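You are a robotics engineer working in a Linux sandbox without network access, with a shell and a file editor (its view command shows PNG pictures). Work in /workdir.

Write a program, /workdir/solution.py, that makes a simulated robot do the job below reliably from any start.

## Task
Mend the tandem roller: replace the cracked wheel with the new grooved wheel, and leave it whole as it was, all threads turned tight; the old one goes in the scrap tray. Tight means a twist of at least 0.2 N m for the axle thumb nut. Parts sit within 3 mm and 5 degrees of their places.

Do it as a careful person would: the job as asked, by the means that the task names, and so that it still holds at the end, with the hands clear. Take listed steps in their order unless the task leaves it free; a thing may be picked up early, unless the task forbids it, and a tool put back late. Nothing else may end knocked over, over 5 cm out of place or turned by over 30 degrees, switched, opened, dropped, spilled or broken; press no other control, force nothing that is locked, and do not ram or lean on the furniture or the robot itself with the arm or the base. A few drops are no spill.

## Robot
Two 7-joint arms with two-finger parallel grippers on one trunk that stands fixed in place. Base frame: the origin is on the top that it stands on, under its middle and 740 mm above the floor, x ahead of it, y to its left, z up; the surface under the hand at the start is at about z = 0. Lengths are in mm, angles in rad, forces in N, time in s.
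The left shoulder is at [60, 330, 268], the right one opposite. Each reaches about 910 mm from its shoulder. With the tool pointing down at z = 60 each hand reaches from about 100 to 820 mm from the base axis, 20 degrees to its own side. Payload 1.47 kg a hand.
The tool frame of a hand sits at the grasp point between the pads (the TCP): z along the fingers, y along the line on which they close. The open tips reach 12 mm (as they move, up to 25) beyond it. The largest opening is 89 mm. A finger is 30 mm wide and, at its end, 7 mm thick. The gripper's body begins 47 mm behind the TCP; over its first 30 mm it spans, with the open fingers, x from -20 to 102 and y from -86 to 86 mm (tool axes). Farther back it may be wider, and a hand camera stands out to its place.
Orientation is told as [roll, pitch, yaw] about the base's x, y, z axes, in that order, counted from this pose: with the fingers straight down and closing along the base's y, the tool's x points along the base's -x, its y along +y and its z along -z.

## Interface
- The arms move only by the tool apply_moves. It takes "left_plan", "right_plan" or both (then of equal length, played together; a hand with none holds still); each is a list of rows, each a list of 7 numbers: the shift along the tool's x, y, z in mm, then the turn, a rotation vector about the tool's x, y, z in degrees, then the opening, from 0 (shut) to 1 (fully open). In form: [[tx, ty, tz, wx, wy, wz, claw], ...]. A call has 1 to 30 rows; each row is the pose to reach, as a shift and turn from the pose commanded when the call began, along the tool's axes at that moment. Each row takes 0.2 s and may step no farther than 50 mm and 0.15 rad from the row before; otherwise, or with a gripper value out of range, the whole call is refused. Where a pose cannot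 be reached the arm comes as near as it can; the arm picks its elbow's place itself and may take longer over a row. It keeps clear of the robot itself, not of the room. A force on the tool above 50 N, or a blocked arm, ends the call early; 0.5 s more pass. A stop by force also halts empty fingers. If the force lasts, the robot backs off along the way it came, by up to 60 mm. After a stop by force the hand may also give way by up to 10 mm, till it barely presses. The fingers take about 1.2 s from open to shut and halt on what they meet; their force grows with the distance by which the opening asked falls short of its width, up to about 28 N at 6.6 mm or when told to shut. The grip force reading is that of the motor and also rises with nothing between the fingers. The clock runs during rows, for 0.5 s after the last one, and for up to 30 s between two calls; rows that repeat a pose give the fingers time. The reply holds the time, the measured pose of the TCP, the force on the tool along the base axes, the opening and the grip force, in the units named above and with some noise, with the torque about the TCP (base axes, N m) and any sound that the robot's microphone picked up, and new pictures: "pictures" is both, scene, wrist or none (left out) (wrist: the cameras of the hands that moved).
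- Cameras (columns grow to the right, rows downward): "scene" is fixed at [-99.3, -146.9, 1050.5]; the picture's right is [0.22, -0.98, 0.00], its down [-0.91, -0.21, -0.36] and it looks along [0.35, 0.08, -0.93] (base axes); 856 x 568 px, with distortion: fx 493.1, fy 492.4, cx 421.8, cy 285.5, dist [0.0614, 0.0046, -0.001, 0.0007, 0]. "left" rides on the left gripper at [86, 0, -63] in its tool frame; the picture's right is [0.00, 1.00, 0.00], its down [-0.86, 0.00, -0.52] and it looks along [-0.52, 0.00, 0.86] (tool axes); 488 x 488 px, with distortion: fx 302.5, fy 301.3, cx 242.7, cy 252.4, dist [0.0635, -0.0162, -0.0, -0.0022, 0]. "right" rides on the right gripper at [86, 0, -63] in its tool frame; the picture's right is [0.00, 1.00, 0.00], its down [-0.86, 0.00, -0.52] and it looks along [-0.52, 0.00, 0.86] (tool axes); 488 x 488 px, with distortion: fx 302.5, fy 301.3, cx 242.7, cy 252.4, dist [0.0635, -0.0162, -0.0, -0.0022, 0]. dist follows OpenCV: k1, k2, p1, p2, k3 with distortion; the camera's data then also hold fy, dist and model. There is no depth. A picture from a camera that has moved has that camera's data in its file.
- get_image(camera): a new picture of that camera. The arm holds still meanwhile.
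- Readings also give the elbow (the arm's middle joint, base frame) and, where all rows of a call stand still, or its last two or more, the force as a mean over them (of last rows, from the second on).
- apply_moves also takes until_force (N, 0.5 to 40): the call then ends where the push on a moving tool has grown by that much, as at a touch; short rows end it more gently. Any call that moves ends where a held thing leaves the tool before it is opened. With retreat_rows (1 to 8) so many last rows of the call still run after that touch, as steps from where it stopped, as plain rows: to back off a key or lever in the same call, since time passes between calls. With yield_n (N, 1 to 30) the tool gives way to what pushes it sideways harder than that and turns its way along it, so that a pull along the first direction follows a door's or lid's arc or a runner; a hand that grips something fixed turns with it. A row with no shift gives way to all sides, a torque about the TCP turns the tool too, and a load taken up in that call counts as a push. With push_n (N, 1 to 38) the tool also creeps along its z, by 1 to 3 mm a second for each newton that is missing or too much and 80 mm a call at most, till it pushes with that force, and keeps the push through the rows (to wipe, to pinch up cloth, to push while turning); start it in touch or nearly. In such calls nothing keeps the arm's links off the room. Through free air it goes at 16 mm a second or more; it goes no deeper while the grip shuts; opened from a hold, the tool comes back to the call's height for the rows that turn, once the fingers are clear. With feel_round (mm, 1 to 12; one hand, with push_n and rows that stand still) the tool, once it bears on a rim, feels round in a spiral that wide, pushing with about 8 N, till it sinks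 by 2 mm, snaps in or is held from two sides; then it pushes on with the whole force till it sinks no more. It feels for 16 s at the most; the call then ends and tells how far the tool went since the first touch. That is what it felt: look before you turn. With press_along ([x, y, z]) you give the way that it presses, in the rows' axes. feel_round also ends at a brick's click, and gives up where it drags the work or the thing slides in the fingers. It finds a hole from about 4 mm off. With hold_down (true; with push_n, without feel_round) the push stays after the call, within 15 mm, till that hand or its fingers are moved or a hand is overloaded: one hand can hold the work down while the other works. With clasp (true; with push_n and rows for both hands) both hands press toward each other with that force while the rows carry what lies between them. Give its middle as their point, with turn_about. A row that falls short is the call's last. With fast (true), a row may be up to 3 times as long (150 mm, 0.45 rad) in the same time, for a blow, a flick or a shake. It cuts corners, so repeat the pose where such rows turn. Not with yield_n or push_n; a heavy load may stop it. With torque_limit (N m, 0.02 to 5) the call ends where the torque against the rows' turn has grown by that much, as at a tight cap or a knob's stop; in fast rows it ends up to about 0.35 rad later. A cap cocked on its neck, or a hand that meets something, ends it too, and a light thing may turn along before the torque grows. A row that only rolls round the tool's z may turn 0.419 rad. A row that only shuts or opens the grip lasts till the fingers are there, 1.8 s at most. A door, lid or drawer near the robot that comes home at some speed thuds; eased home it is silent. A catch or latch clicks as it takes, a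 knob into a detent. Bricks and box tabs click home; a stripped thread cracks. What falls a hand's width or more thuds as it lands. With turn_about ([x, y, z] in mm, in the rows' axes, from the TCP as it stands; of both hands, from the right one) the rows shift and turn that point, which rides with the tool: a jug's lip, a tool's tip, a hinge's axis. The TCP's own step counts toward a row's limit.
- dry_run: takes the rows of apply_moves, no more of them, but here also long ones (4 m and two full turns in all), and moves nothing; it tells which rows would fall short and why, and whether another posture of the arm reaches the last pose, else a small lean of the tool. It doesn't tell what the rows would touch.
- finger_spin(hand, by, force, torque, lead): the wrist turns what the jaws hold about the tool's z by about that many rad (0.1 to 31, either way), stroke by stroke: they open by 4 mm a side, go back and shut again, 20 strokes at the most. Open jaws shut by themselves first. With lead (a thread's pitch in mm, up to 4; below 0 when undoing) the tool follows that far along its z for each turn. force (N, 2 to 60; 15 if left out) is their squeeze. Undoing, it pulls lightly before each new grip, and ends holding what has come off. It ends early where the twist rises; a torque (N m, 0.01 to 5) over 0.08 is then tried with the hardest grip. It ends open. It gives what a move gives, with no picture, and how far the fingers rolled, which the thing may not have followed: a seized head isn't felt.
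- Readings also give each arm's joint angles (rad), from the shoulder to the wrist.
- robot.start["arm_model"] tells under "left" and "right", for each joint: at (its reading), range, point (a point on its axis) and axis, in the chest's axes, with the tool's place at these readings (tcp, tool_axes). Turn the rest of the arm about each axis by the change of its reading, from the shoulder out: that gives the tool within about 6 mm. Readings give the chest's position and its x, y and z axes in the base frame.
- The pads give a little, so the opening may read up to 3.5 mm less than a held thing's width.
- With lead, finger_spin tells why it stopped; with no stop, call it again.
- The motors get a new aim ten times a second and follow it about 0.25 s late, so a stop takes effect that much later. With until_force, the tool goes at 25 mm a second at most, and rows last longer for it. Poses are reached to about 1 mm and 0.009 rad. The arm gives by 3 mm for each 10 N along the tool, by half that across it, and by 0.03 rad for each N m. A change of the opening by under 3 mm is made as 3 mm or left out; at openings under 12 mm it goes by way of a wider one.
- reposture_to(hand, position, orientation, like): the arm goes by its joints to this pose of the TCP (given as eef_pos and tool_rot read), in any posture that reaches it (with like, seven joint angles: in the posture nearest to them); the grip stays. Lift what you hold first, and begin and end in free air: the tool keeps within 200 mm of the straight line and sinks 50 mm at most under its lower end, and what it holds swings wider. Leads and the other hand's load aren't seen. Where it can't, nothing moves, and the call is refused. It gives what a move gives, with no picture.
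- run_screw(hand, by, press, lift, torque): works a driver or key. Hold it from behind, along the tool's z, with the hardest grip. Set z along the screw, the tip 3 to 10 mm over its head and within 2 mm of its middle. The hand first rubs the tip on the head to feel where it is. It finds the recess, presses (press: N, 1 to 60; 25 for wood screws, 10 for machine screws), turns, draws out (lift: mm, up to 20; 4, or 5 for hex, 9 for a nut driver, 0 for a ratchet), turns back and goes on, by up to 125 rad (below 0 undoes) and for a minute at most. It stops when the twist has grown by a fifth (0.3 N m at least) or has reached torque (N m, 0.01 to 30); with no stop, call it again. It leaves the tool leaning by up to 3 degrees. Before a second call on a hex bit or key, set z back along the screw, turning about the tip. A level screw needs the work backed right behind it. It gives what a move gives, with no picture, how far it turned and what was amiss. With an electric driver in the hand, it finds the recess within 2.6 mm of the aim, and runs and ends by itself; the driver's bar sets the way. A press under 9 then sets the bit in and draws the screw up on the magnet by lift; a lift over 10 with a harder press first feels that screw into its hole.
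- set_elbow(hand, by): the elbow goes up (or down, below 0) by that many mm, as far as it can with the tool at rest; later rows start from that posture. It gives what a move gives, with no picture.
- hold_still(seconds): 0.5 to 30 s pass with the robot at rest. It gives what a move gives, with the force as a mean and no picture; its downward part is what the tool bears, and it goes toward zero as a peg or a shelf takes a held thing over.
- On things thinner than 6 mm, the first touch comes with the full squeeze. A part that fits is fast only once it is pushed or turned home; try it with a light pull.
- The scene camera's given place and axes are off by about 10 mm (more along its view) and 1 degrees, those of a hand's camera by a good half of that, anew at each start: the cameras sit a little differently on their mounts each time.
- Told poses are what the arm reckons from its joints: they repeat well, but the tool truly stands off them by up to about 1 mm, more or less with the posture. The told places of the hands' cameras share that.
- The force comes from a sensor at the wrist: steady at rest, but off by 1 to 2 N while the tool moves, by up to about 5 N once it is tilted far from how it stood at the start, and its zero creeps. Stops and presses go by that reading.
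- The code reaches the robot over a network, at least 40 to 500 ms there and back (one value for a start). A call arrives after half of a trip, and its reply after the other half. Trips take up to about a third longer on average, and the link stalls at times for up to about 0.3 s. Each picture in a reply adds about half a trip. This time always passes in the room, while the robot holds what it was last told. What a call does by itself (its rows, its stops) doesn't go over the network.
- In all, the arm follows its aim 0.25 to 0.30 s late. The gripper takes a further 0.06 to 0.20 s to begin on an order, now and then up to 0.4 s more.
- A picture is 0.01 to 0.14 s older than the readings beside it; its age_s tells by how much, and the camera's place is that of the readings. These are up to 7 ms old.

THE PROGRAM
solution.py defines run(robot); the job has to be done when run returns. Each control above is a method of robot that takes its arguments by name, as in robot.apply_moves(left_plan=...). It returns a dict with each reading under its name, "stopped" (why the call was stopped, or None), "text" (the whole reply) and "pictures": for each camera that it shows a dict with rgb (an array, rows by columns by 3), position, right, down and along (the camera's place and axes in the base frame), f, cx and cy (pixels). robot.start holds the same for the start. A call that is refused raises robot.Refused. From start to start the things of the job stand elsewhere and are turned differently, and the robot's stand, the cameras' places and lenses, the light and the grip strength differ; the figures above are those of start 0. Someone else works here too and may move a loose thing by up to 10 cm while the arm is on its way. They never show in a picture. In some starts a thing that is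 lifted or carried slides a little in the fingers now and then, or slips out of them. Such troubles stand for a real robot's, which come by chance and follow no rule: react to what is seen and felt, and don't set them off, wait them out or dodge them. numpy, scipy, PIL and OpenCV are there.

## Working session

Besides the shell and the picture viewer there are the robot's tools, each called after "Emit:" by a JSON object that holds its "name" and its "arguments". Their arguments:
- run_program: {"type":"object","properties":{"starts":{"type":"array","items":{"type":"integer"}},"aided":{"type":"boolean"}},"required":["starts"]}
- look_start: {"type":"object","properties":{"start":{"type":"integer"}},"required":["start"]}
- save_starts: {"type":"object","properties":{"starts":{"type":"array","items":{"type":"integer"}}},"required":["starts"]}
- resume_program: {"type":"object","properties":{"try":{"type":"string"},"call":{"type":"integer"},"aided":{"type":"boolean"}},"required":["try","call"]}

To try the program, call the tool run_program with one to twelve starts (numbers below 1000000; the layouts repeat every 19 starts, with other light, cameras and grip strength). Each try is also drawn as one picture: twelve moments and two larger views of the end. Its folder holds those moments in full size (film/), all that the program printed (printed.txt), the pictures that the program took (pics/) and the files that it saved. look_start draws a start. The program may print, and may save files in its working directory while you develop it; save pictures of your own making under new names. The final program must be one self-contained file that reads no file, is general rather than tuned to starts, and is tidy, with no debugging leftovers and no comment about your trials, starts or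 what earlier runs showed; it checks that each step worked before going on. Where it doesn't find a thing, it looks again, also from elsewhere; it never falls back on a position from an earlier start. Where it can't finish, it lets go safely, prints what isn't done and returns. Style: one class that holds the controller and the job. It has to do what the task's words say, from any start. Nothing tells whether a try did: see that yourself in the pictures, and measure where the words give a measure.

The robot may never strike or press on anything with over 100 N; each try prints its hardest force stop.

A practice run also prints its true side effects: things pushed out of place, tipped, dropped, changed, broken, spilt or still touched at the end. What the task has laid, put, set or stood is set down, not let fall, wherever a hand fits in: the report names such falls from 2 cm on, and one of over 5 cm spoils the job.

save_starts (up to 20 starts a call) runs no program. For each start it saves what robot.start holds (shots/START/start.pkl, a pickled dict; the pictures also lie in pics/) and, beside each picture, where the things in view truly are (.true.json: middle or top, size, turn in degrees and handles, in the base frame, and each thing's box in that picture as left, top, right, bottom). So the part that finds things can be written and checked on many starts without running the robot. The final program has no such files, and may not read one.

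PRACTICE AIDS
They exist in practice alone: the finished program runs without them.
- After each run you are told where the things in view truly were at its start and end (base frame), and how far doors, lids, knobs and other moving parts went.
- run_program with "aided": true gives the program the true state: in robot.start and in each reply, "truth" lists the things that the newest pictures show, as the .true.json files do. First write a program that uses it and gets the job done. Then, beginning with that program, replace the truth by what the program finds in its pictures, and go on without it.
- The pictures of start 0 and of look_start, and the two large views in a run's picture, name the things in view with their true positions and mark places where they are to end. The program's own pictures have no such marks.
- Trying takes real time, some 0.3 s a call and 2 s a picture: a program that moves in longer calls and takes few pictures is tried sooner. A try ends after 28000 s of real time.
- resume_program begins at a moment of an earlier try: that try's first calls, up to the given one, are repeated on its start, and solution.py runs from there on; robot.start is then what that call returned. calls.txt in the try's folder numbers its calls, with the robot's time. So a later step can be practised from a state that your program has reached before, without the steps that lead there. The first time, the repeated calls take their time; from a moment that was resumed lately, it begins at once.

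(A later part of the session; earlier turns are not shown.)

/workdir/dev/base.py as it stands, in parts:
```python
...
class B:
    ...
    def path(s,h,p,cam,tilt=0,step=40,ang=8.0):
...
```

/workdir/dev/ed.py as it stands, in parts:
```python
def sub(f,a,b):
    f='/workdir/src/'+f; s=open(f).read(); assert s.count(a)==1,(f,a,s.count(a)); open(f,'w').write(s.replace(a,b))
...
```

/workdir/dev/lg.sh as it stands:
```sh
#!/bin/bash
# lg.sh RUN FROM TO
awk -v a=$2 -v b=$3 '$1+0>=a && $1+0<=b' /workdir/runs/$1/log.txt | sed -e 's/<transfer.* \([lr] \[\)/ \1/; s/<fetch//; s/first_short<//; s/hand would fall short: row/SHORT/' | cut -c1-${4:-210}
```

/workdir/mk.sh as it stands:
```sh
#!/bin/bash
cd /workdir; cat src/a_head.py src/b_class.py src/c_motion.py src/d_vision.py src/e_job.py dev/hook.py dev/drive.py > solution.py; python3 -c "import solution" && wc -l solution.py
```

```bash
cd /workdir && for x in "030_start367 280" "030_start472 282" "040_start584 289" "043_start1022 263" "040_start572 315" "046_start1114 301" "023_start21 314"; do set -- $x; echo "== $1"; dev/lg.sh $1 $(($2-7)) $2 150 | grep -v dry; awk -v a=$2 '$1+0>a' runs/$1/log.txt | grep -m1 located; done
```

```text
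== 030_start367
273 433.7 apply_ follow<let_go<mount_part<mount_part r [509.7, -65.7, 75.0] yaw -89.9 lean 0.0 F [-0.2, 0.3, -0.2] Tz 0.02 w 60.1 g 0.1 q [0.8, 0.4, -
276 440.0 apply_ follow<travel<approach<take r [529.4, 14.9, 87.3] yaw 81.1 lean 0.1 F [-0.1, -0.1, -0.5] Tz 0.02 w 50.1 g 0.0 q [0.4, 0.6, 0.3, 1.7, 
277 440.0 pic right look<look<approach<take
277 440.0 ## recognise orange <529.3 14.3 0.0 y0.0 l0.0> 1.00
278 441.7 apply_ follow<settle<take<step_with r [529.4, 14.3, 43.6] yaw 81.6 lean 0.1 F [-0.1, -0.2, -0.2] Tz 0.02 w 50.1 g 0.1 q [0.4, 0.6, 0.3, 1.8,
279 443.5 apply_ feel<take<step_with<step_with r [529.6, 14.4, 27.0] yaw 81.0 lean 0.0 F [-0.1, 0.3, -0.3] Tz 0.02 w 50.1 g 0.1 q [0.4, 0.7, 0.3, 1.8,
280 445.2 apply_ jaws<close_on<take<step_with r [529.6, 14.6, 27.3] yaw 81.1 lean 0.1 F [-0.3, 0.0, -0.4] Tz 0.02 w 0.0 g 11.3 q [0.4, 0.7, 0.3, 1.8, 
280 445.2 ## TROUBLE spacer the fingers did not close on it
306 478.0 ## located astray <620.3 37.0 0.0 y2.8 l0.0>
== 030_start472
275 458.9 apply_ follow<travel<approach<take r [531.1, 34.9, 86.8] yaw -52.5 lean 0.2 F [-0.2, -0.1, -0.7] Tz -0.02 w 49.9 g 0.1 q [0.7, 0.6, -0.1, 1.
276 458.9 pic right look<look<approach<take
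276 458.9 ## recognise orange <531.4 34.7 0.0 y0.0 l0.0> 1.00
277 461.0 apply_ follow<settle<take<step_with r [532.1, 34.2, 44.1] yaw -52.0 lean 0.2 F [-0.2, -0.3, -0.6] Tz -0.01 w 49.9 g 0.1 q [0.7, 0.6, -0.1, 1
278 462.4 apply_ follow<settle<take<step_with r [532.0, 34.3, 44.1] yaw -52.5 lean 0.3 F [-0.1, -0.3, -0.7] Tz -0.02 w 49.9 g 0.1 q [0.7, 0.7, -0.1, 1
279 463.7 apply_ follow<settle<take<step_with r [530.8, 34.8, 43.8] yaw -52.0 lean 0.2 F [-0.2, -0.2, -0.9] Tz -0.02 w 49.9 g 0.1 q [0.7, 0.6, -0.1, 1
280 465.0 apply_ follow<settle<take<step_with r [531.4, 34.8, 43.8] yaw -52.5 lean 0.5 F [-0.2, -0.1, -0.7] Tz -0.02 w 49.9 g 0.0 q [0.7, 0.6, -0.1, 1
281 466.8 apply_ feel<take<step_with<step_with r [531.6, 35.0, 27.5] yaw -52.0 lean 0.3 F [-0.5, -0.2, -0.7] Tz -0.02 w 49.9 g 0.1 q [0.7, 0.7, -0.0, 
282 468.7 apply_ jaws<close_on<take<step_with r [531.7, 35.0, 27.8] yaw -52.0 lean 0.3 F [-0.5, -0.2, -0.8] Tz -0.02 w 0.0 g 18.2 q [0.7, 0.7, -0.0, 1
282 468.7 ## TROUBLE spacer the fingers did not close on it
308 503.1 ## located astray <434.3 9.7 0.0 y0.6 l0.0>
== 040_start584
284 428.7 apply_ follow<travel<approach<take r [230.7, -165.0, 86.4] yaw -0.8 lean 0.3 F [-0.2, 0.5, 0.2] Tz 0.01 w 50.3 g 0.0 q [-1.7, 0.8, 2.3, 3.0,
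285 430.0 set_el travel<approach<take<step_with r [230.6, -165.1, 86.5] yaw -0.8 lean 0.3 F [-0.1, 0.2, 0.8] Tz 0.0 w 50.3 g 0.0 q [-2.0, 0.6, 2.7, 3.
286 430.0 pic right look<look<approach<take
286 430.0 ## recognise orange <230.0 -164.6 0.0 y0.0 l0.0> 1.00
287 431.8 apply_ follow<settle<take<step_with r [230.3, -164.9, 44.4] yaw -0.8 lean 0.3 F [-0.1, 0.6, 0.8] Tz 0.0 w 50.3 g 0.1 q [-2.0, 0.4, 2.6, 3.0,
288 433.5 apply_ feel<take<step_with<step_with r [230.2, -164.4, 27.0] yaw -0.8 lean 0.3 F [-0.2, 0.4, 0.6] Tz 0.01 w 50.3 g 0.1 q [-1.9, 0.3, 2.6, 3.
289 435.2 apply_ jaws<close_on<take<step_with r [230.2, -164.3, 27.1] yaw -0.9 lean 0.3 F [-0.5, 0.5, 0.6] Tz 0.0 w 0.0 g 21.7 q [-2.0, 0.3, 2.6, 3.1,
289 435.2 ## TROUBLE spacer the fingers did not close on it
319 472.6 ## located astray <201.2 -77.6 0.0 y-6.3 l0.0>
== 043_start1022
256 477.6 apply_ follow<let_go<mount_part<mount_part r [511.3, -65.3, 75.7] yaw -89.9 lean 0.2 F [0.0, -0.2, 0.0] Tz 0.0 w 60.0 g 0.0 q [0.4, 0.4, 0.1
259 483.3 apply_ follow<travel<approach<take r [410.5, -124.7, 87.2] yaw 30.5 lean 0.1 F [0.1, 0.1, 0.4] Tz 0.01 w 50.0 g 0.1 q [0.1, 0.0, 0.4, 2.5, -
260 483.3 pic right look<look<approach<take
260 483.3 ## recognise orange <409.9 -125.1 0.0 y0.0 l0.0> 1.00
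261 485.6 apply_ follow<settle<take<step_with r [410.0, -125.1, 44.2] yaw 30.5 lean 0.1 F [0.1, 0.0, 0.2] Tz 0.01 w 50.0 g 0.1 q [0.2, 0.2, 0.4, 2.5, 
262 487.7 apply_ feel<take<step_with<step_with r [410.2, -125.1, 26.9] yaw 30.5 lean 0.1 F [0.3, 0.2, 0.1] Tz 0.0 w 50.0 g 0.1 q [0.2, 0.2, 0.4, 2.5, 
263 489.7 apply_ jaws<close_on<take<step_with r [410.3, -125.1, 27.0] yaw 30.0 lean 0.1 F [0.3, 0.3, 0.1] Tz 0.0 w 0.0 g 16.1 q [0.2, 0.2, 0.3, 2.5, -
263 489.7 ## TROUBLE spacer the fingers did not close on it
277 513.1 ## located astray <368.6 -95.2 0.0 y3.8 l0.0>
== 040_start572
309 420.6 apply_ follow<travel<approach<take l [345.8, 19.9, 84.1] yaw -90.0 lean 0.4 F [0.4, 0.0, -0.8] Tz 0.01 w 73.6 g 0.1 q [1.0, 0.1, -0.2, 2.4, 
310 420.6 pic left look<look<approach<take
310 420.6 ## recognise dark <344.7 20.1 0.0 y-90.3 l0.0> 0.99
311 422.1 apply_ follow<settle<take<step_with l [345.1, 20.8, 41.5] yaw -89.9 lean 0.1 F [0.7, 0.0, -1.0] Tz 0.0 w 73.6 g 0.1 q [1.0, 0.2, -0.2, 2.4, 
312 423.2 apply_ follow<settle<take<step_with l [345.6, 19.9, 41.4] yaw -90.4 lean 0.1 F [0.5, 0.0, -1.3] Tz 0.0 w 73.6 g 0.0 q [1.0, 0.2, -0.2, 2.4, 
313 424.2 apply_ follow<settle<take<step_with l [344.5, 19.7, 41.4] yaw -90.4 lean 0.1 F [0.6, -0.3, -1.1] Tz -0.01 w 73.6 g 0.1 q [1.0, 0.2, -0.2, 2.
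314 425.9 apply_ feel<take<step_with<step_with l [344.8, 20.2, 25.2] yaw -90.4 lean 0.3 F [0.6, 0.1, -0.9] Tz 0.01 w 73.6 g 0.1 q [1.0, 0.2, -0.2, 2.4
315 428.0 apply_ jaws<close_on<take<step_with l [345.9, 17.6, 31.9] yaw -90.4 lean 0.4 F [-1.4, 0.3, 11.7] Tz -0.01 w 0.0 g 22.2 q [1.0, 0.2, -0.2, 2.
315 428.0 ## TROUBLE cover the fingers did not close on it
341 458.6 ## located astray <362.2 -54.8 0.0 y-93.8 l0.0>
== 046_start1114
295 416.9 apply_ follow<travel<approach<take r [451.0, -164.7, 85.3] yaw -0.1 lean 0.3 F [0.0, 0.5, -0.9] Tz -0.01 w 74.1 g 0.2 q [-0.2, 0.1, 0.6, 2.4
296 416.9 pic right look<look<approach<take
296 416.9 ## recognise dark <450.3 -164.6 0.0 y-0.1 l0.0> 0.99
297 418.4 apply_ follow<settle<take<step_with r [450.2, -164.2, 41.0] yaw -0.1 lean 0.4 F [0.1, 0.4, -0.7] Tz 0.0 w 74.1 g 0.1 q [-0.1, 0.2, 0.5, 2.4,
298 420.0 apply_ feel<take<step_with<step_with r [450.9, -164.2, 25.8] yaw -0.1 lean 0.3 F [0.2, 0.2, -0.8] Tz 0.0 w 74.1 g 0.2 q [-0.2, 0.3, 0.5, 2.4
299 421.0 apply_ follow<settle<take<step_with r [450.8, -164.2, 25.7] yaw -0.1 lean 0.3 F [0.2, 0.3, -0.8] Tz 0.0 w 74.1 g 0.2 q [-0.2, 0.3, 0.5, 2.4,
300 422.0 apply_ follow<settle<take<step_with r [450.3, -164.5, 25.4] yaw -0.1 lean 0.4 F [0.9, 0.8, 0.8] Tz 0.02 w 74.1 g 0.1 q [-0.2, 0.3, 0.5, 2.4,
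301 424.2 apply_ jaws<close_on<take<step_with r [452.1, -162.8, 32.4] yaw -0.2 lean 0.2 F [-2.6, 2.4, 15.6] Tz -0.05 w 0.0 g 19.3 q [-0.2, 0.3, 0.5, 2
301 424.2 ## TROUBLE cover the fingers did not close on it
315 441.8 ## located astray <423.6 -198.8 0.0 y6.3 l0.0>
== 023_start21
307 497.2 apply_ follow<travel<approach<take l [261.0, 246.2, 84.6] yaw 22.6 lean 0.3 F [-0.2, -0.2, -0.3] Tz -0.01 w 76.0 g 0.0 q [0.6, -0.7, -0.2, 3
308 497.2 pic left look<look<approach<take
308 497.2 ## recognise white <269.2 235.9 0.0 y0.0 l0.0> 0.80
309 499.1 apply_ follow<settle<take<step_with l [269.1, 236.5, 46.8] yaw 22.5 lean 0.3 F [-0.8, -0.5, 0.2] Tz 0.0 w 76.0 g 0.1 q [0.6, -0.5, -0.2, 3.1
310 500.4 apply_ follow<settle<take<step_with l [269.1, 236.6, 46.8] yaw 22.5 lean 0.3 F [-0.5, -0.4, 0.3] Tz -0.01 w 76.0 g 0.1 q [0.6, -0.5, -0.2, 3
311 501.6 apply_ follow<settle<take<step_with l [270.3, 235.7, 46.7] yaw 22.1 lean 0.3 F [-0.7, -0.1, -0.1] Tz 0.0 w 76.0 g 0.1 q [0.6, -0.5, -0.2, 3.
312 502.8 apply_ follow<settle<take<step_with l [268.9, 236.4, 46.8] yaw 22.6 lean 0.3 F [-0.3, -0.2, 0.0] Tz -0.02 w 76.0 g 0.1 q [0.6, -0.5, -0.2, 3
313 504.9 apply_ feel<take<step_with<step_with l [269.4, 235.5, 24.1] yaw 22.1 lean 0.3 F [-0.5, 0.0, 0.1] Tz 0.0 w 76.0 g 0.2 q [0.6, -0.3, -0.2, 3.1
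314 506.9 apply_ jaws<close_on<take<step_with l [269.7, 235.0, 24.6] yaw 22.1 lean 0.1 F [-0.6, -0.6, 1.9] Tz -0.01 w 0.0 g 21.1 q [0.6, -0.3, -0.2, 3
314 506.9 ## TROUBLE new wheel the fingers did not close on it
343 545.8 ## located astray <308.4 310.0 0.0 y-2.8 l0.0>
```

```bash
cd /workdir && python3 - <<'EOF'
import sys
sys.path.insert(0,'dev')
from ed import *
sub('c_motion.py',"        if 'clock' in reply:\n","        if name not in ('dry_run', 'get_image'):\n")
EOF
./mk.sh; python3 dev/lint.py
```

```text
1704 solution.py
unused methods []
unused globals []
```

Emit:
{"name": "run_program", "arguments": {"starts": [1216,1235,1254,1218,1225,1221,1226,1230,1222,1217,1228,1311]}}

```text
start 1216: the program ran to its end; ended at 912 s after 486 calls; force stops 0; side effects: none; picture: runs/047_start1216/film.png
truly, at the start (base frame, mm): grooved wheel middle [317.0, 239.0, 7.0], turned 117.0 degrees; grooved wheel middle [135.0, 61.0, 13.0], turned -90.0 degrees; carriage cover middle [143.0, 100.0, 34.0], turned -90.0 degrees; axle thumb nut middle [135.0, 139.0, 45.0], turned -90.0 degrees; axle thumb nut middle [135.0, 61.0, 45.0], turned -90.0 degrees; cracked wheel middle [135.0, 139.0, 13.0], turned -90.0 degrees; leaflet middle [494.0, 183.0, 133.0], turned -85.0 degrees
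truly, at the end (base frame, mm): grooved wheel middle [135.0, 139.0, 13.0], turned 169.0 degrees; grooved wheel middle [135.0, 61.0, 13.0], turned -90.0 degrees; carriage cover middle [142.0, 99.0, 33.0], turned -91.0 degrees; axle thumb nut middle [135.0, 139.0, 45.0], turned 17.0 degrees; axle thumb nut middle [135.0, 61.0, 45.0], turned -145.0 degrees; cracked wheel middle [119.0, -201.0, 11.0], turned -90.0 degrees; scrap tray top [120.0, -199.0, 4.0], turned -90.0 degrees; spline coil middle [850.0, 515.0, 434.0], turned 85.0 degrees
The roller is mended, and the cracked wheel lies in the scrap tray.
tw0.30 tw0.33

start 1235: the program ran to its end; ended at 819 s after 497 calls; force stops 0; side effects: none; picture: runs/047_start1235/film.png
truly, at the start (base frame, mm): grooved wheel middle [317.0, 239.0, 7.0], turned 117.0 degrees; grooved wheel middle [135.0, 61.0, 13.0], turned -90.0 degrees; carriage cover middle [143.0, 100.0, 34.0], turned -90.0 degrees; axle thumb nut middle [135.0, 139.0, 45.0], turned -90.0 degrees; axle thumb nut middle [135.0, 61.0, 45.0], turned -90.0 degrees; cracked wheel middle [135.0, 139.0, 13.0], turned -90.0 degrees; scrap tray top [120.0, -200.0, 4.0], turned -90.0 degrees; leaflet middle [494.0, 183.0, 133.0], turned -85.0 degrees
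truly, at the end (base frame, mm): grooved wheel middle [135.0, 139.0, 13.0], turned 65.0 degrees; grooved wheel middle [135.0, 61.0, 13.0], turned -90.0 degrees; carriage cover middle [144.0, 99.0, 33.0], turned -91.0 degrees; axle thumb nut middle [135.0, 139.0, 45.0], turned 14.0 degrees; axle thumb nut middle [135.0, 61.0, 45.0], turned -145.0 degrees; cracked wheel middle [121.0, -187.0, 11.0], turned -88.0 degrees; scrap tray top [120.0, -199.0, 4.0], turned -90.0 degrees; spline coil middle [850.0, 515.0, 434.0], turned 85.0 degrees
The roller is mended, and the cracked wheel lies in the scrap tray.
283:spacer:the fingers did not close on it tw0.26 tw0.31

start 1254: the program ran to its end; ended at 742 s after 503 calls; force stops 0; side effects: none; picture: runs/047_start1254/film.png
truly, at the start (base frame, mm): grooved wheel middle [317.0, 239.0, 7.0], turned 117.0 degrees; grooved wheel middle [135.0, 61.0, 13.0], turned -90.0 degrees; carriage cover middle [143.0, 100.0, 34.0], turned -90.0 degrees; axle thumb nut middle [135.0, 139.0, 45.0], turned -90.0 degrees; axle thumb nut middle [135.0, 61.0, 45.0], turned -90.0 degrees; cracked wheel middle [135.0, 139.0, 13.0], turned -90.0 degrees; scrap tray top [120.0, -200.0, 4.0], turned -90.0 degrees; leaflet middle [494.0, 183.0, 133.0], turned -85.0 degrees
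truly, at the end (base frame, mm): grooved wheel middle [135.0, 139.0, 13.0], turned 170.0 degrees; grooved wheel middle [135.0, 61.0, 13.0], turned -91.0 degrees; carriage cover middle [143.0, 100.0, 33.0], turned -90.0 degrees; axle thumb nut middle [135.0, 139.0, 45.0], turned 27.0 degrees; axle thumb nut middle [135.0, 61.0, 45.0], turned -126.0 degrees; cracked wheel middle [121.0, -200.0, 11.0], turned -85.0 degrees; scrap tray top [120.0, -200.0, 4.0], turned -90.0 degrees; spline coil middle [850.0, 515.0, 434.0], turned 85.0 degrees
The roller is mended, and the cracked wheel lies in the scrap tray.
129:thumb :it left the fingers tw0.32 tw0.33

start 1218: the program ran to its end; ended at 670 s after 467 calls; force stops 0; side effects: none; picture: runs/047_start1218/film.png
truly, at the start (base frame, mm): grooved wheel middle [269.0, 237.0, 7.0], turned 64.0 degrees; grooved wheel middle [185.0, 61.0, 13.0], turned -90.0 degrees; carriage cover middle [193.0, 100.0, 34.0], turned -90.0 degrees; axle thumb nut middle [185.0, 139.0, 45.0], turned -90.0 degrees; axle thumb nut middle [185.0, 61.0, 45.0], turned -90.0 degrees; cracked wheel middle [185.0, 139.0, 13.0], turned -90.0 degrees; scrap tray top [170.0, -200.0, 4.0], turned -90.0 degrees; leaflet middle [517.0, 10.0, 133.0], turned -89.0 degrees; tandem roller carriage middle [193.0, 100.0, 24.0], turned -90.0 degrees; scrap tray middle [170.0, -200.0, 15.0], turned -90.0 degrees
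truly, at the end (base frame, mm): grooved wheel middle [185.0, 139.0, 13.0], turned 64.0 degrees; grooved wheel middle [185.0, 61.0, 13.0], turned -82.0 degrees; carriage cover middle [193.0, 100.0, 33.0], turned -91.0 degrees; axle thumb nut middle [185.0, 139.0, 45.0], turned -63.0 degrees; axle thumb nut middle [185.0, 61.0, 45.0], turned -110.0 degrees; cracked wheel middle [170.0, -199.0, 11.0], turned -89.0 degrees; scrap tray top [170.0, -200.0, 4.0], turned -90.0 degrees
The roller is mended, and the cracked wheel lies in the scrap tray.
tw0.33 tw0.30

start 1225: the program ran to its end; ended at 702 s after 473 calls; force stops 0; side effects: none; picture: runs/047_start1225/film.png
truly, at the start (base frame, mm): grooved wheel middle [66.0, 173.0, 7.0], turned 85.0 degrees; grooved wheel middle [185.0, 61.0, 13.0], turned -90.0 degrees; carriage cover middle [193.0, 100.0, 34.0], turned -90.0 degrees; axle thumb nut middle [185.0, 139.0, 45.0], turned -90.0 degrees; axle thumb nut middle [185.0, 61.0, 45.0], turned -90.0 degrees; cracked wheel middle [185.0, 139.0, 13.0], turned -90.0 degrees; scrap tray top [170.0, -200.0, 4.0], turned -90.0 degrees; leaflet middle [535.0, 32.0, 133.0], turned -81.0 degrees; tandem roller carriage middle [193.0, 100.0, 24.0], turned -90.0 degrees; scrap tray middle [170.0, -200.0, 15.0], turned -90.0 degrees
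truly, at the end (base frame, mm): grooved wheel middle [185.0, 139.0, 13.0], turned -15.0 degrees; grooved wheel middle [185.0, 61.0, 13.0], turned -90.0 degrees; carriage cover middle [193.0, 101.0, 33.0], turned -90.0 degrees; axle thumb nut middle [185.0, 139.0, 45.0], turned -50.0 degrees; axle thumb nut middle [185.0, 61.0, 45.0], turned -83.0 degrees; cracked wheel middle [170.0, -200.0, 11.0], turned -90.0 degrees; scrap tray top [170.0, -200.0, 4.0], turned -90.0 degrees
The roller is mended, and the cracked wheel lies in the scrap tray.
tw0.35 tw0.30

start 1221: the program ran to its end; ended at 1075 s after 747 calls; force stops 0; side effects: none; picture: runs/047_start1221/film.png
truly, at the start (base frame, mm): grooved wheel middle [296.0, 436.0, 7.0], turned 127.0 degrees; spacer collar middle [185.0, 289.0, 25.0], turned -90.0 degrees; grooved wheel middle [185.0, 211.0, 13.0], turned -90.0 degrees; spacer collar middle [185.0, 211.0, 25.0], turned -90.0 degrees; carriage cover middle [193.0, 250.0, 34.0], turned -90.0 degrees; axle thumb nut middle [185.0, 289.0, 45.0], turned -90.0 degrees; axle thumb nut middle [185.0, 211.0, 45.0], turned -90.0 degrees; cracked wheel middle [185.0, 289.0, 13.0], turned -90.0 degrees; leaflet middle [523.0, 240.0, 133.0], turned -97.0 degrees; scrap tray middle [170.0, -50.0, 15.0], turned -90.0 degrees; tandem roller carriage middle [193.0, 250.0, 24.0], turned -90.0 degrees
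truly, at the end (base frame, mm): grooved wheel middle [185.0, 289.0, 13.0], turned 76.0 degrees; spacer collar middle [185.0, 289.0, 25.0], turned 125.0 degrees; grooved wheel middle [185.0, 211.0, 13.0], turned -89.0 degrees; spacer collar middle [185.0, 211.0, 25.0], turned -87.0 degrees; carriage cover middle [193.0, 250.0, 33.0], turned -91.0 degrees; axle thumb nut middle [185.0, 289.0, 45.0], turned -136.0 degrees; axle thumb nut middle [185.0, 211.0, 45.0], turned -145.0 degrees; cracked wheel middle [169.0, -50.0, 11.0], turned -90.0 degrees; scrap tray top [170.0, -50.0, 4.0], turned -90.0 degrees; leaflet middle [523.0, 240.0, 133.0], turned -97.0 degrees
The roller is mended, and the cracked wheel lies in the scrap tray.
tw0.25 tw0.27

start 1226: the program ran to its end; ended at 830 s after 522 calls; force stops 0; side effects: none; picture: runs/047_start1226/film.png
truly, at the start (base frame, mm): grooved wheel middle [323.0, 131.0, 7.0], turned -101.0 degrees; grooved wheel middle [235.0, -189.0, 13.0], turned -90.0 degrees; carriage cover middle [243.0, -150.0, 34.0], turned -90.0 degrees; axle thumb nut middle [235.0, -111.0, 45.0], turned -90.0 degrees; axle thumb nut middle [235.0, -189.0, 45.0], turned -90.0 degrees; cracked wheel middle [235.0, -111.0, 13.0], turned -90.0 degrees; leaflet middle [561.0, -165.0, 133.0], turned -87.0 degrees; tandem roller carriage middle [243.0, -150.0, 24.0], turned -90.0 degrees; scrap tray middle [220.0, -450.0, 15.0], turned -90.0 degrees
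truly, at the end (base frame, mm): grooved wheel middle [235.0, -110.0, 13.0], turned -67.0 degrees; grooved wheel middle [235.0, -189.0, 13.0], turned -90.0 degrees; carriage cover middle [243.0, -150.0, 33.0], turned -91.0 degrees; axle thumb nut middle [235.0, -111.0, 45.0], turned -81.0 degrees; axle thumb nut middle [235.0, -189.0, 45.0], turned -40.0 degrees; cracked wheel middle [220.0, -462.0, 11.0], turned -90.0 degrees; scrap tray top [220.0, -450.0, 4.0], turned -90.0 degrees
The roller is mended, and the cracked wheel lies in the scrap tray.
267:new wh:the fingers did not close on it tw0.26 tw0.30

start 1230: the program ran to its end; ended at 811 s after 467 calls; force stops 0; side effects: none; picture: runs/047_start1230/film.png
truly, at the start (base frame, mm): grooved wheel middle [188.0, -94.0, 7.0], turned -79.0 degrees; grooved wheel middle [389.0, -65.0, 13.0], turned 0.0 degrees; carriage cover middle [350.0, -57.0, 34.0], turned 0.0 degrees; axle thumb nut middle [311.0, -65.0, 45.0], turned 0.0 degrees; axle thumb nut middle [389.0, -65.0, 45.0], turned 0.0 degrees; cracked wheel middle [311.0, -65.0, 13.0], turned 0.0 degrees; scrap tray top [650.0, -80.0, 4.0], turned 0.0 degrees; leaflet middle [481.0, 155.0, 133.0], turned 8.0 degrees; tandem roller carriage middle [350.0, -57.0, 24.0], turned 0.0 degrees; scrap tray middle [650.0, -80.0, 15.0], turned 0.0 degrees
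truly, at the end (base frame, mm): grooved wheel middle [310.0, -65.0, 13.0], turned -145.0 degrees; grooved wheel middle [389.0, -65.0, 13.0], turned 0.0 degrees; carriage cover middle [349.0, -56.0, 33.0], turned 0.0 degrees; axle thumb nut middle [311.0, -65.0, 45.0], turned -29.0 degrees; axle thumb nut middle [389.0, -65.0, 45.0], turned 61.0 degrees; cracked wheel middle [648.0, -78.0, 11.0], turned 180.0 degrees; scrap tray top [650.0, -80.0, 4.0], turned 0.0 degrees; short offcut middle [596.0, 555.0, 422.0], turned 178.0 degrees; short offcut middle [584.0, 620.0, 422.0], turned 179.0 degrees; short offcut middle [596.0, 685.0, 422.0], turned -177.0 degrees
The roller is mended, and the cracked wheel lies in the scrap tray.
tw0.35 p p p p p tw0.30

start 1222: the program ran to its end; ended at 742 s after 475 calls; force stops 0; side effects: none; picture: runs/047_start1222/film.png
truly, at the start (base frame, mm): grooved wheel middle [339.0, 81.0, 7.0], turned -165.0 degrees; spacer collar middle [511.0, -65.0, 25.0], turned 0.0 degrees; grooved wheel middle [589.0, -65.0, 13.0], turned 0.0 degrees; spacer collar middle [589.0, -65.0, 25.0], turned 0.0 degrees; carriage cover middle [550.0, -57.0, 34.0], turned 0.0 degrees; axle thumb nut middle [511.0, -65.0, 45.0], turned 0.0 degrees; axle thumb nut middle [589.0, -65.0, 45.0], turned 0.0 degrees; cracked wheel middle [511.0, -65.0, 13.0], turned 0.0 degrees; scrap tray top [850.0, -80.0, 4.0], turned 0.0 degrees; leaflet middle [661.0, 203.0, 133.0], turned -10.0 degrees; tandem roller carriage middle [550.0, -57.0, 24.0], turned 0.0 degrees
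truly, at the end (base frame, mm): grooved wheel middle [511.0, -64.0, 13.0], turned 96.0 degrees; spacer collar middle [511.0, -64.0, 25.0], turned -72.0 degrees; grooved wheel middle [589.0, -64.0, 13.0], turned 0.0 degrees; spacer collar middle [589.0, -64.0, 25.0], turned 0.0 degrees; carriage cover middle [550.0, -57.0, 33.0], turned 0.0 degrees; axle thumb nut middle [511.0, -64.0, 45.0], turned 64.0 degrees; axle thumb nut middle [589.0, -64.0, 45.0], turned 33.0 degrees; cracked wheel middle [848.0, -79.0, 11.0], turned -175.0 degrees; scrap tray top [848.0, -80.0, 4.0], turned 0.0 degrees; short offcut middle [796.0, 555.0, 422.0], turned 178.0 degrees; short offcut middle [784.0, 620.0, 422.0], turned 179.0 degrees
The roller is mended, and the cracked wheel lies in the scrap tray.
tw0.26 tw0.30

start 1217: the program ran to its end; ended at 737 s after 516 calls; force stops 0; side effects: none; picture: runs/047_start1217/film.png
truly, at the start (base frame, mm): grooved wheel middle [679.0, 167.0, 7.0], turned 22.0 degrees; spacer collar middle [589.0, 65.0, 25.0], turned 180.0 degrees; grooved wheel middle [511.0, 65.0, 13.0], turned 180.0 degrees; spacer collar middle [511.0, 65.0, 25.0], turned 180.0 degrees; carriage cover middle [550.0, 57.0, 34.0], turned 180.0 degrees; axle thumb nut middle [589.0, 65.0, 45.0], turned 180.0 degrees; axle thumb nut middle [511.0, 65.0, 45.0], turned 180.0 degrees; cracked wheel middle [589.0, 65.0, 13.0], turned 180.0 degrees; scrap tray top [250.0, 80.0, 4.0], turned 180.0 degrees; scrap tray middle [250.0, 80.0, 15.0], turned 180.0 degrees; tandem roller carriage middle [550.0, 57.0, 24.0], turned 180.0 degrees; leaflet middle [667.0, -162.0, 133.0], turned -175.0 degrees
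truly, at the end (base frame, mm): grooved wheel middle [589.0, 64.0, 13.0], turned -38.0 degrees; spacer collar middle [589.0, 64.0, 25.0], turned 125.0 degrees; grooved wheel middle [510.0, 65.0, 13.0], turned 179.0 degrees; spacer collar middle [511.0, 65.0, 25.0], turned -170.0 degrees; carriage cover middle [549.0, 57.0, 33.0], turned 180.0 degrees; axle thumb nut middle [589.0, 64.0, 45.0], turned -157.0 degrees; axle thumb nut middle [511.0, 65.0, 45.0], turned -46.0 degrees; cracked wheel middle [248.0, 78.0, 11.0], turned 0.0 degrees; scrap tray top [250.0, 80.0, 4.0], turned 180.0 degrees; short offcut middle [304.0, -555.0, 422.0], turned -2.0 degrees; short offcut middle [316.0, -620.0, 422.0], turned -1.0 degrees; short offcut middle [303.0, -685.0, 422.0], turned 3.0 degrees
The roller is mended, and the cracked wheel lies in the scrap tray.
296:cover:it left the fingers tw0.26 tw0.24 tw0.31

start 1228: the program ran to its end; ended at 739 s after 494 calls; force stops 0; side effects: none; picture: runs/047_start1228/film.png
truly, at the start (base frame, mm): grooved wheel middle [143.0, -9.0, 7.0], turned 161.0 degrees; grooved wheel middle [489.0, -65.0, 13.0], turned 0.0 degrees; carriage cover middle [450.0, -57.0, 34.0], turned 0.0 degrees; axle thumb nut middle [411.0, -65.0, 45.0], turned 0.0 degrees; axle thumb nut middle [489.0, -65.0, 45.0], turned 0.0 degrees; cracked wheel middle [411.0, -65.0, 13.0], turned 0.0 degrees; scrap tray top [750.0, -80.0, 4.0], turned 0.0 degrees; leaflet middle [585.0, 208.0, 133.0], turned 19.0 degrees; tandem roller carriage middle [450.0, -57.0, 24.0], turned 0.0 degrees
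truly, at the end (base frame, mm): grooved wheel middle [411.0, -65.0, 13.0], turned 73.0 degrees; grooved wheel middle [489.0, -65.0, 13.0], turned 8.0 degrees; carriage cover middle [450.0, -56.0, 33.0], turned 0.0 degrees; axle thumb nut middle [411.0, -64.0, 45.0], turned 74.0 degrees; axle thumb nut middle [489.0, -65.0, 45.0], turned 63.0 degrees; cracked wheel middle [738.0, -80.0, 11.0], turned -173.0 degrees; scrap tray top [750.0, -80.0, 4.0], turned 0.0 degrees; short offcut middle [696.0, 555.0, 422.0], turned 178.0 degrees; short offcut middle [684.0, 620.0, 422.0], turned 179.0 degrees; short offcut middle [696.0, 685.0, 422.0], turned -177.0 degrees
The roller is mended, and the cracked wheel lies in the scrap tray.
133:thumb :it left the fingers tw0.33 tw0.33

start 1311: the program ran to its end; ended at 787 s after 462 calls; force stops 0; side effects: none; picture: runs/047_start1311/film.png
truly, at the start (base frame, mm): grooved wheel middle [317.0, 239.0, 7.0], turned 117.0 degrees; grooved wheel middle [135.0, 61.0, 13.0], turned -90.0 degrees; carriage cover middle [143.0, 100.0, 34.0], turned -90.0 degrees; axle thumb nut middle [135.0, 139.0, 45.0], turned -90.0 degrees; axle thumb nut middle [135.0, 61.0, 45.0], turned -90.0 degrees; cracked wheel middle [135.0, 139.0, 13.0], turned -90.0 degrees; scrap tray top [120.0, -200.0, 4.0], turned -90.0 degrees; leaflet middle [494.0, 183.0, 133.0], turned -85.0 degrees
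truly, at the end (base frame, mm): grooved wheel middle [136.0, 139.0, 13.0], turned 170.0 degrees; grooved wheel middle [136.0, 61.0, 13.0], turned -91.0 degrees; carriage cover middle [144.0, 100.0, 33.0], turned -89.0 degrees; axle thumb nut middle [136.0, 139.0, 45.0], turned 17.0 degrees; axle thumb nut middle [136.0, 61.0, 45.0], turned -143.0 degrees; cracked wheel middle [120.0, -187.0, 11.0], turned -88.0 degrees; scrap tray top [120.0, -198.0, 4.0], turned -90.0 degrees; spline coil middle [850.0, 515.0, 434.0], turned 85.0 degrees
The roller is mended, and the cracked wheel lies in the scrap tray.
tw0.33 p p tw0.33
```

View /workdir/runs/047_start1311/film.png

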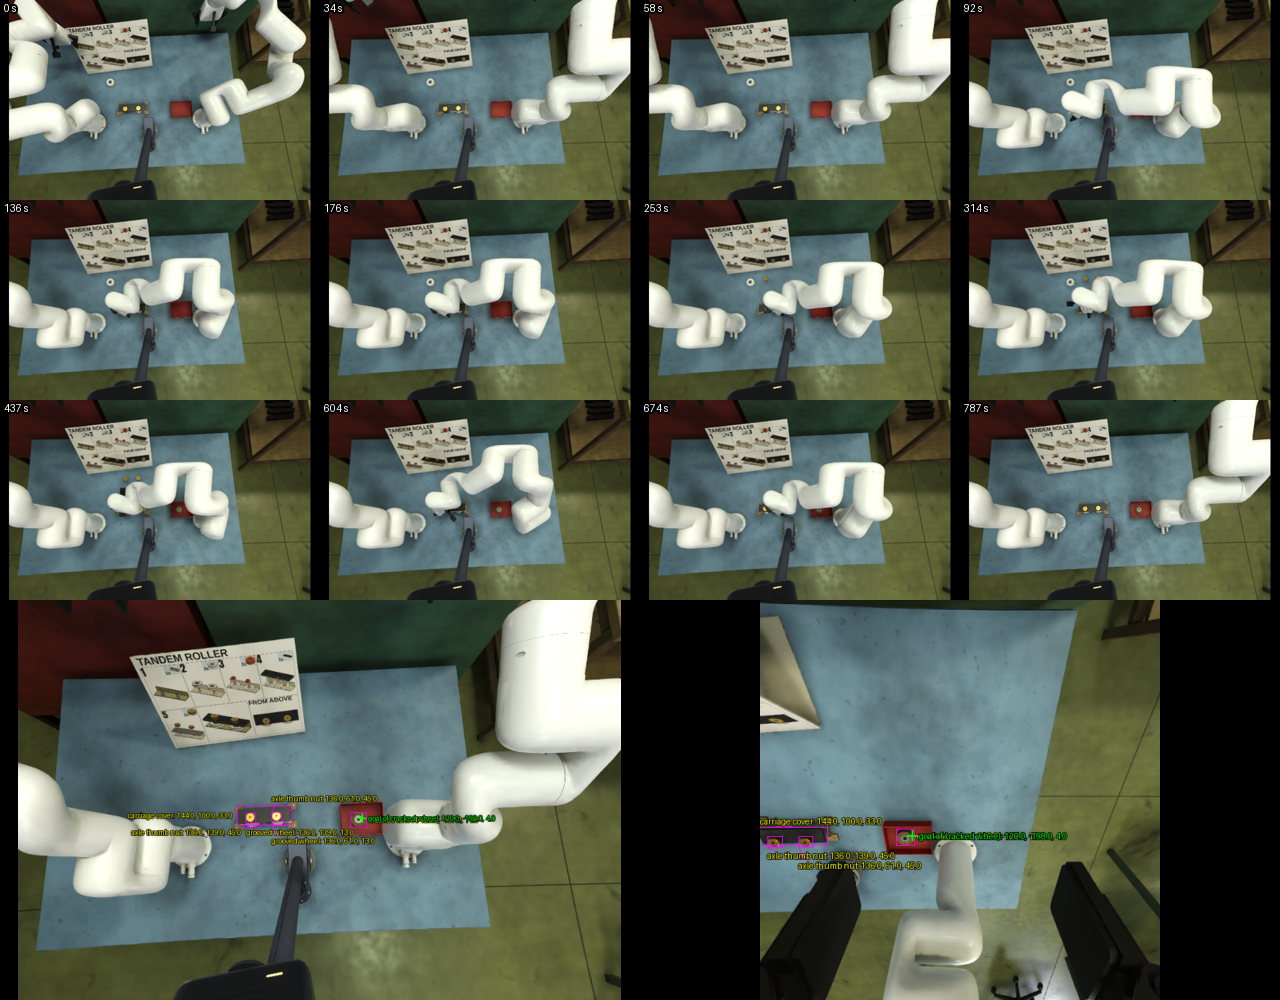

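```bash
cd /workdir; cp -r src /tmp/src_047; n=$(grep "hold cracked" runs/047_start1311/log.txt | cut -d' ' -f1); dev/lg.sh 047_start1311 $n $((n+24)) 250; grep -c "meet the robot" runs/047*/log.txt | tr '\n' ' '; grep -l "out of reach" runs/047*/log.txt
```

```text
230 381.8 apply_ jaws<close_on<take<step_with r [135.2, 139.0, 31.0] yaw 0.1 lean 0.2 F [-0.4, 0.6, 0.0] Tz 0.0 w 48.1 g 23.8 q [1.0, 0.4, 0.4, 2.2, -0.3, 0.6, 1.6]
230 381.8 ## hold cracked wheel
231 386.0 apply_ feel<take<step_with<step_with r [135.5, 139.0, 81.3] yaw 0.1 lean 0.2 F [0.0, 0.3, -0.5] Tz 0.0 w 48.1 g 23.6 q [0.9, 0.3, 0.5, 2.2, -0.2, 0.7, 1.5]
232 386.0 dry route<choose<leave_roller
233 386.0 dry route<travel<leave_roller
234 388.7 apply_ follow<travel<leave_roller<scrap r [235.5, 138.3, 81.1] yaw 0.1 lean 0.1 F [-0.1, 0.5, -0.5] Tz 0.0 w 48.1 g 22.8 q [0.8, 0.3, 0.4, 2.1, -0.2, 0.7, 1.3]
235 388.7 dry route<choose<view_tray
236 388.7 dry route<travel<view_tray
237 392.6 apply_ follow<travel<view_tray<scrap r [135.0, -164.6, 123.3] yaw 65.0 lean 13.3 F [-0.2, 0.6, -0.6] Tz 0.01 w 48.1 g 23.2 q [0.9, -0.8, 0.3, 2.9, 0.2, 1.2, -0.2]
238 392.6 pic right look<look<view_tray<scrap
238 392.6 ## recognise red <119.9 -200.8 0.0 y89.8 l0.0> 0.73
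239 392.6 dry route<choose<scrap
240 392.6 dry route<travel<lay
241 396.5 apply_ follow<travel<lay<scrap r [122.9, -183.7, 79.2] yaw -0.2 lean 13.1 F [-0.1, 0.4, -0.7] Tz 0.01 w 48.1 g 23.5 q [0.7, -0.8, 0.6, 3.1, 0.4, 1.1, 0.8]
242 397.9 set_el travel<lay<scrap<step_with r [122.8, -183.7, 79.1] yaw -0.2 lean 13.2 F [-0.2, 0.4, -0.5] Tz 0.01 w 48.1 g 23.1 q [1.0, -0.7, 0.2, 3.1, 0.2, 1.0, 1.0] right hand out of reach, approached as far as the arm can: row 1
243 400.5 apply_ feel<lay<scrap<step_with r [122.6, -183.5, 45.8] yaw -0.2 lean 13.1 F [0.0, 0.7, -0.5] Tz 0.01 w 48.1 g 23.9 q [1.0, -0.6, 0.3, 3.1, 0.2, 0.8, 1.0]
244 403.1 apply_ feel<lay<scrap<step_with r [122.6, -183.1, 33.5] yaw -0.2 lean 13.1 F [0.0, 1.0, 0.3] Tz 0.01 w 48.1 g 23.5 q [1.0, -0.5, 0.3, 3.1, 0.2, 0.8, 1.0] stopped in row 9 (right hand): the force on the tool changed by as much as was asked; 
245 404.4 apply_ jaws<let_go<lay<scrap r [121.9, -183.0, 33.5] yaw -0.2 lean 13.1 F [-0.3, 0.6, 0.0] Tz 0.01 w 54.1 g 0.1 q [1.0, -0.5, 0.3, 3.1, 0.2, 0.8, 1.0]
246 405.8 apply_ follow<let_go<lay<scrap r [122.1, -184.1, 79.0] yaw -0.1 lean 13.0 F [-0.2, 0.7, -0.1] Tz 0.01 w 54.1 g 0.0 q [1.0, -0.8, 0.3, 3.1, 0.2, 1.0, 1.0]
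247 405.8 dry route<choose<view_tray
248 405.8 dry route<travel<view_tray
249 409.2 apply_ follow<travel<view_tray<check_scrapped r [134.8, -169.2, 123.4] yaw 65.3 lean 15.1 F [0.0, 0.2, -0.3] Tz -0.01 w 54.1 g 0.2 q [1.2, -0.7, -0.0, 2.9, -0.0, 1.2, 0.0]
250 409.2 pic right look<look<view_tray<check_scrapped
250 409.2 ## recognise red <119.7 -199.4 -0.0 y90.0 l0.0> 1.00
250 409.2 ## scrapped [[0.60, <117.7 -193.4 4.0 y0.0 l0.0>]]
251 409.2 dry route<choose<square_grasp
252 409.2 dry route<travel<approach
253 414.9 apply_ follow<travel<approach<take r [316.7, 245.3, 81.7] yaw -54.0 lean 0.2 F [-0.1, 0.5, 0.0] Tz 0.0 w 75.9 g 0.1 q [1.2, 0.7, -0.0, 1.5, 0.0, 1.0, 2.1]
254 414.9 pic right look<look<approach<take
254 414.9 ## recognise white <316.5 238.9 0.0 y0.0 l0.0> 0.98
runs/047_start1216/log.txt:0 runs/047_start1217/log.txt:0 runs/047_start1218/log.txt:0 runs/047_start1221/log.txt:5 runs/047_start1222/log.txt:0 runs/047_start1225/log.txt:0 runs/047_start1226/log.txt:0 runs/047_start1228/log.txt:0 runs/047_start1230/log.txt:0 runs/047_start1235/log.txt:0 runs/047_start1254/log.txt:0 runs/047_start1311/log.txt:0 runs/047_start1216/log.txt
runs/047_start1217/log.txt
runs/047_start1218/log.txt
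runs/047_start1221/log.txt
runs/047_start1225/log.txt
runs/047_start1226/log.txt
runs/047_start1228/log.txt
runs/047_start1230/log.txt
runs/047_start1235/log.txt
runs/047_start1254/log.txt
runs/047_start1311/log.txt
```

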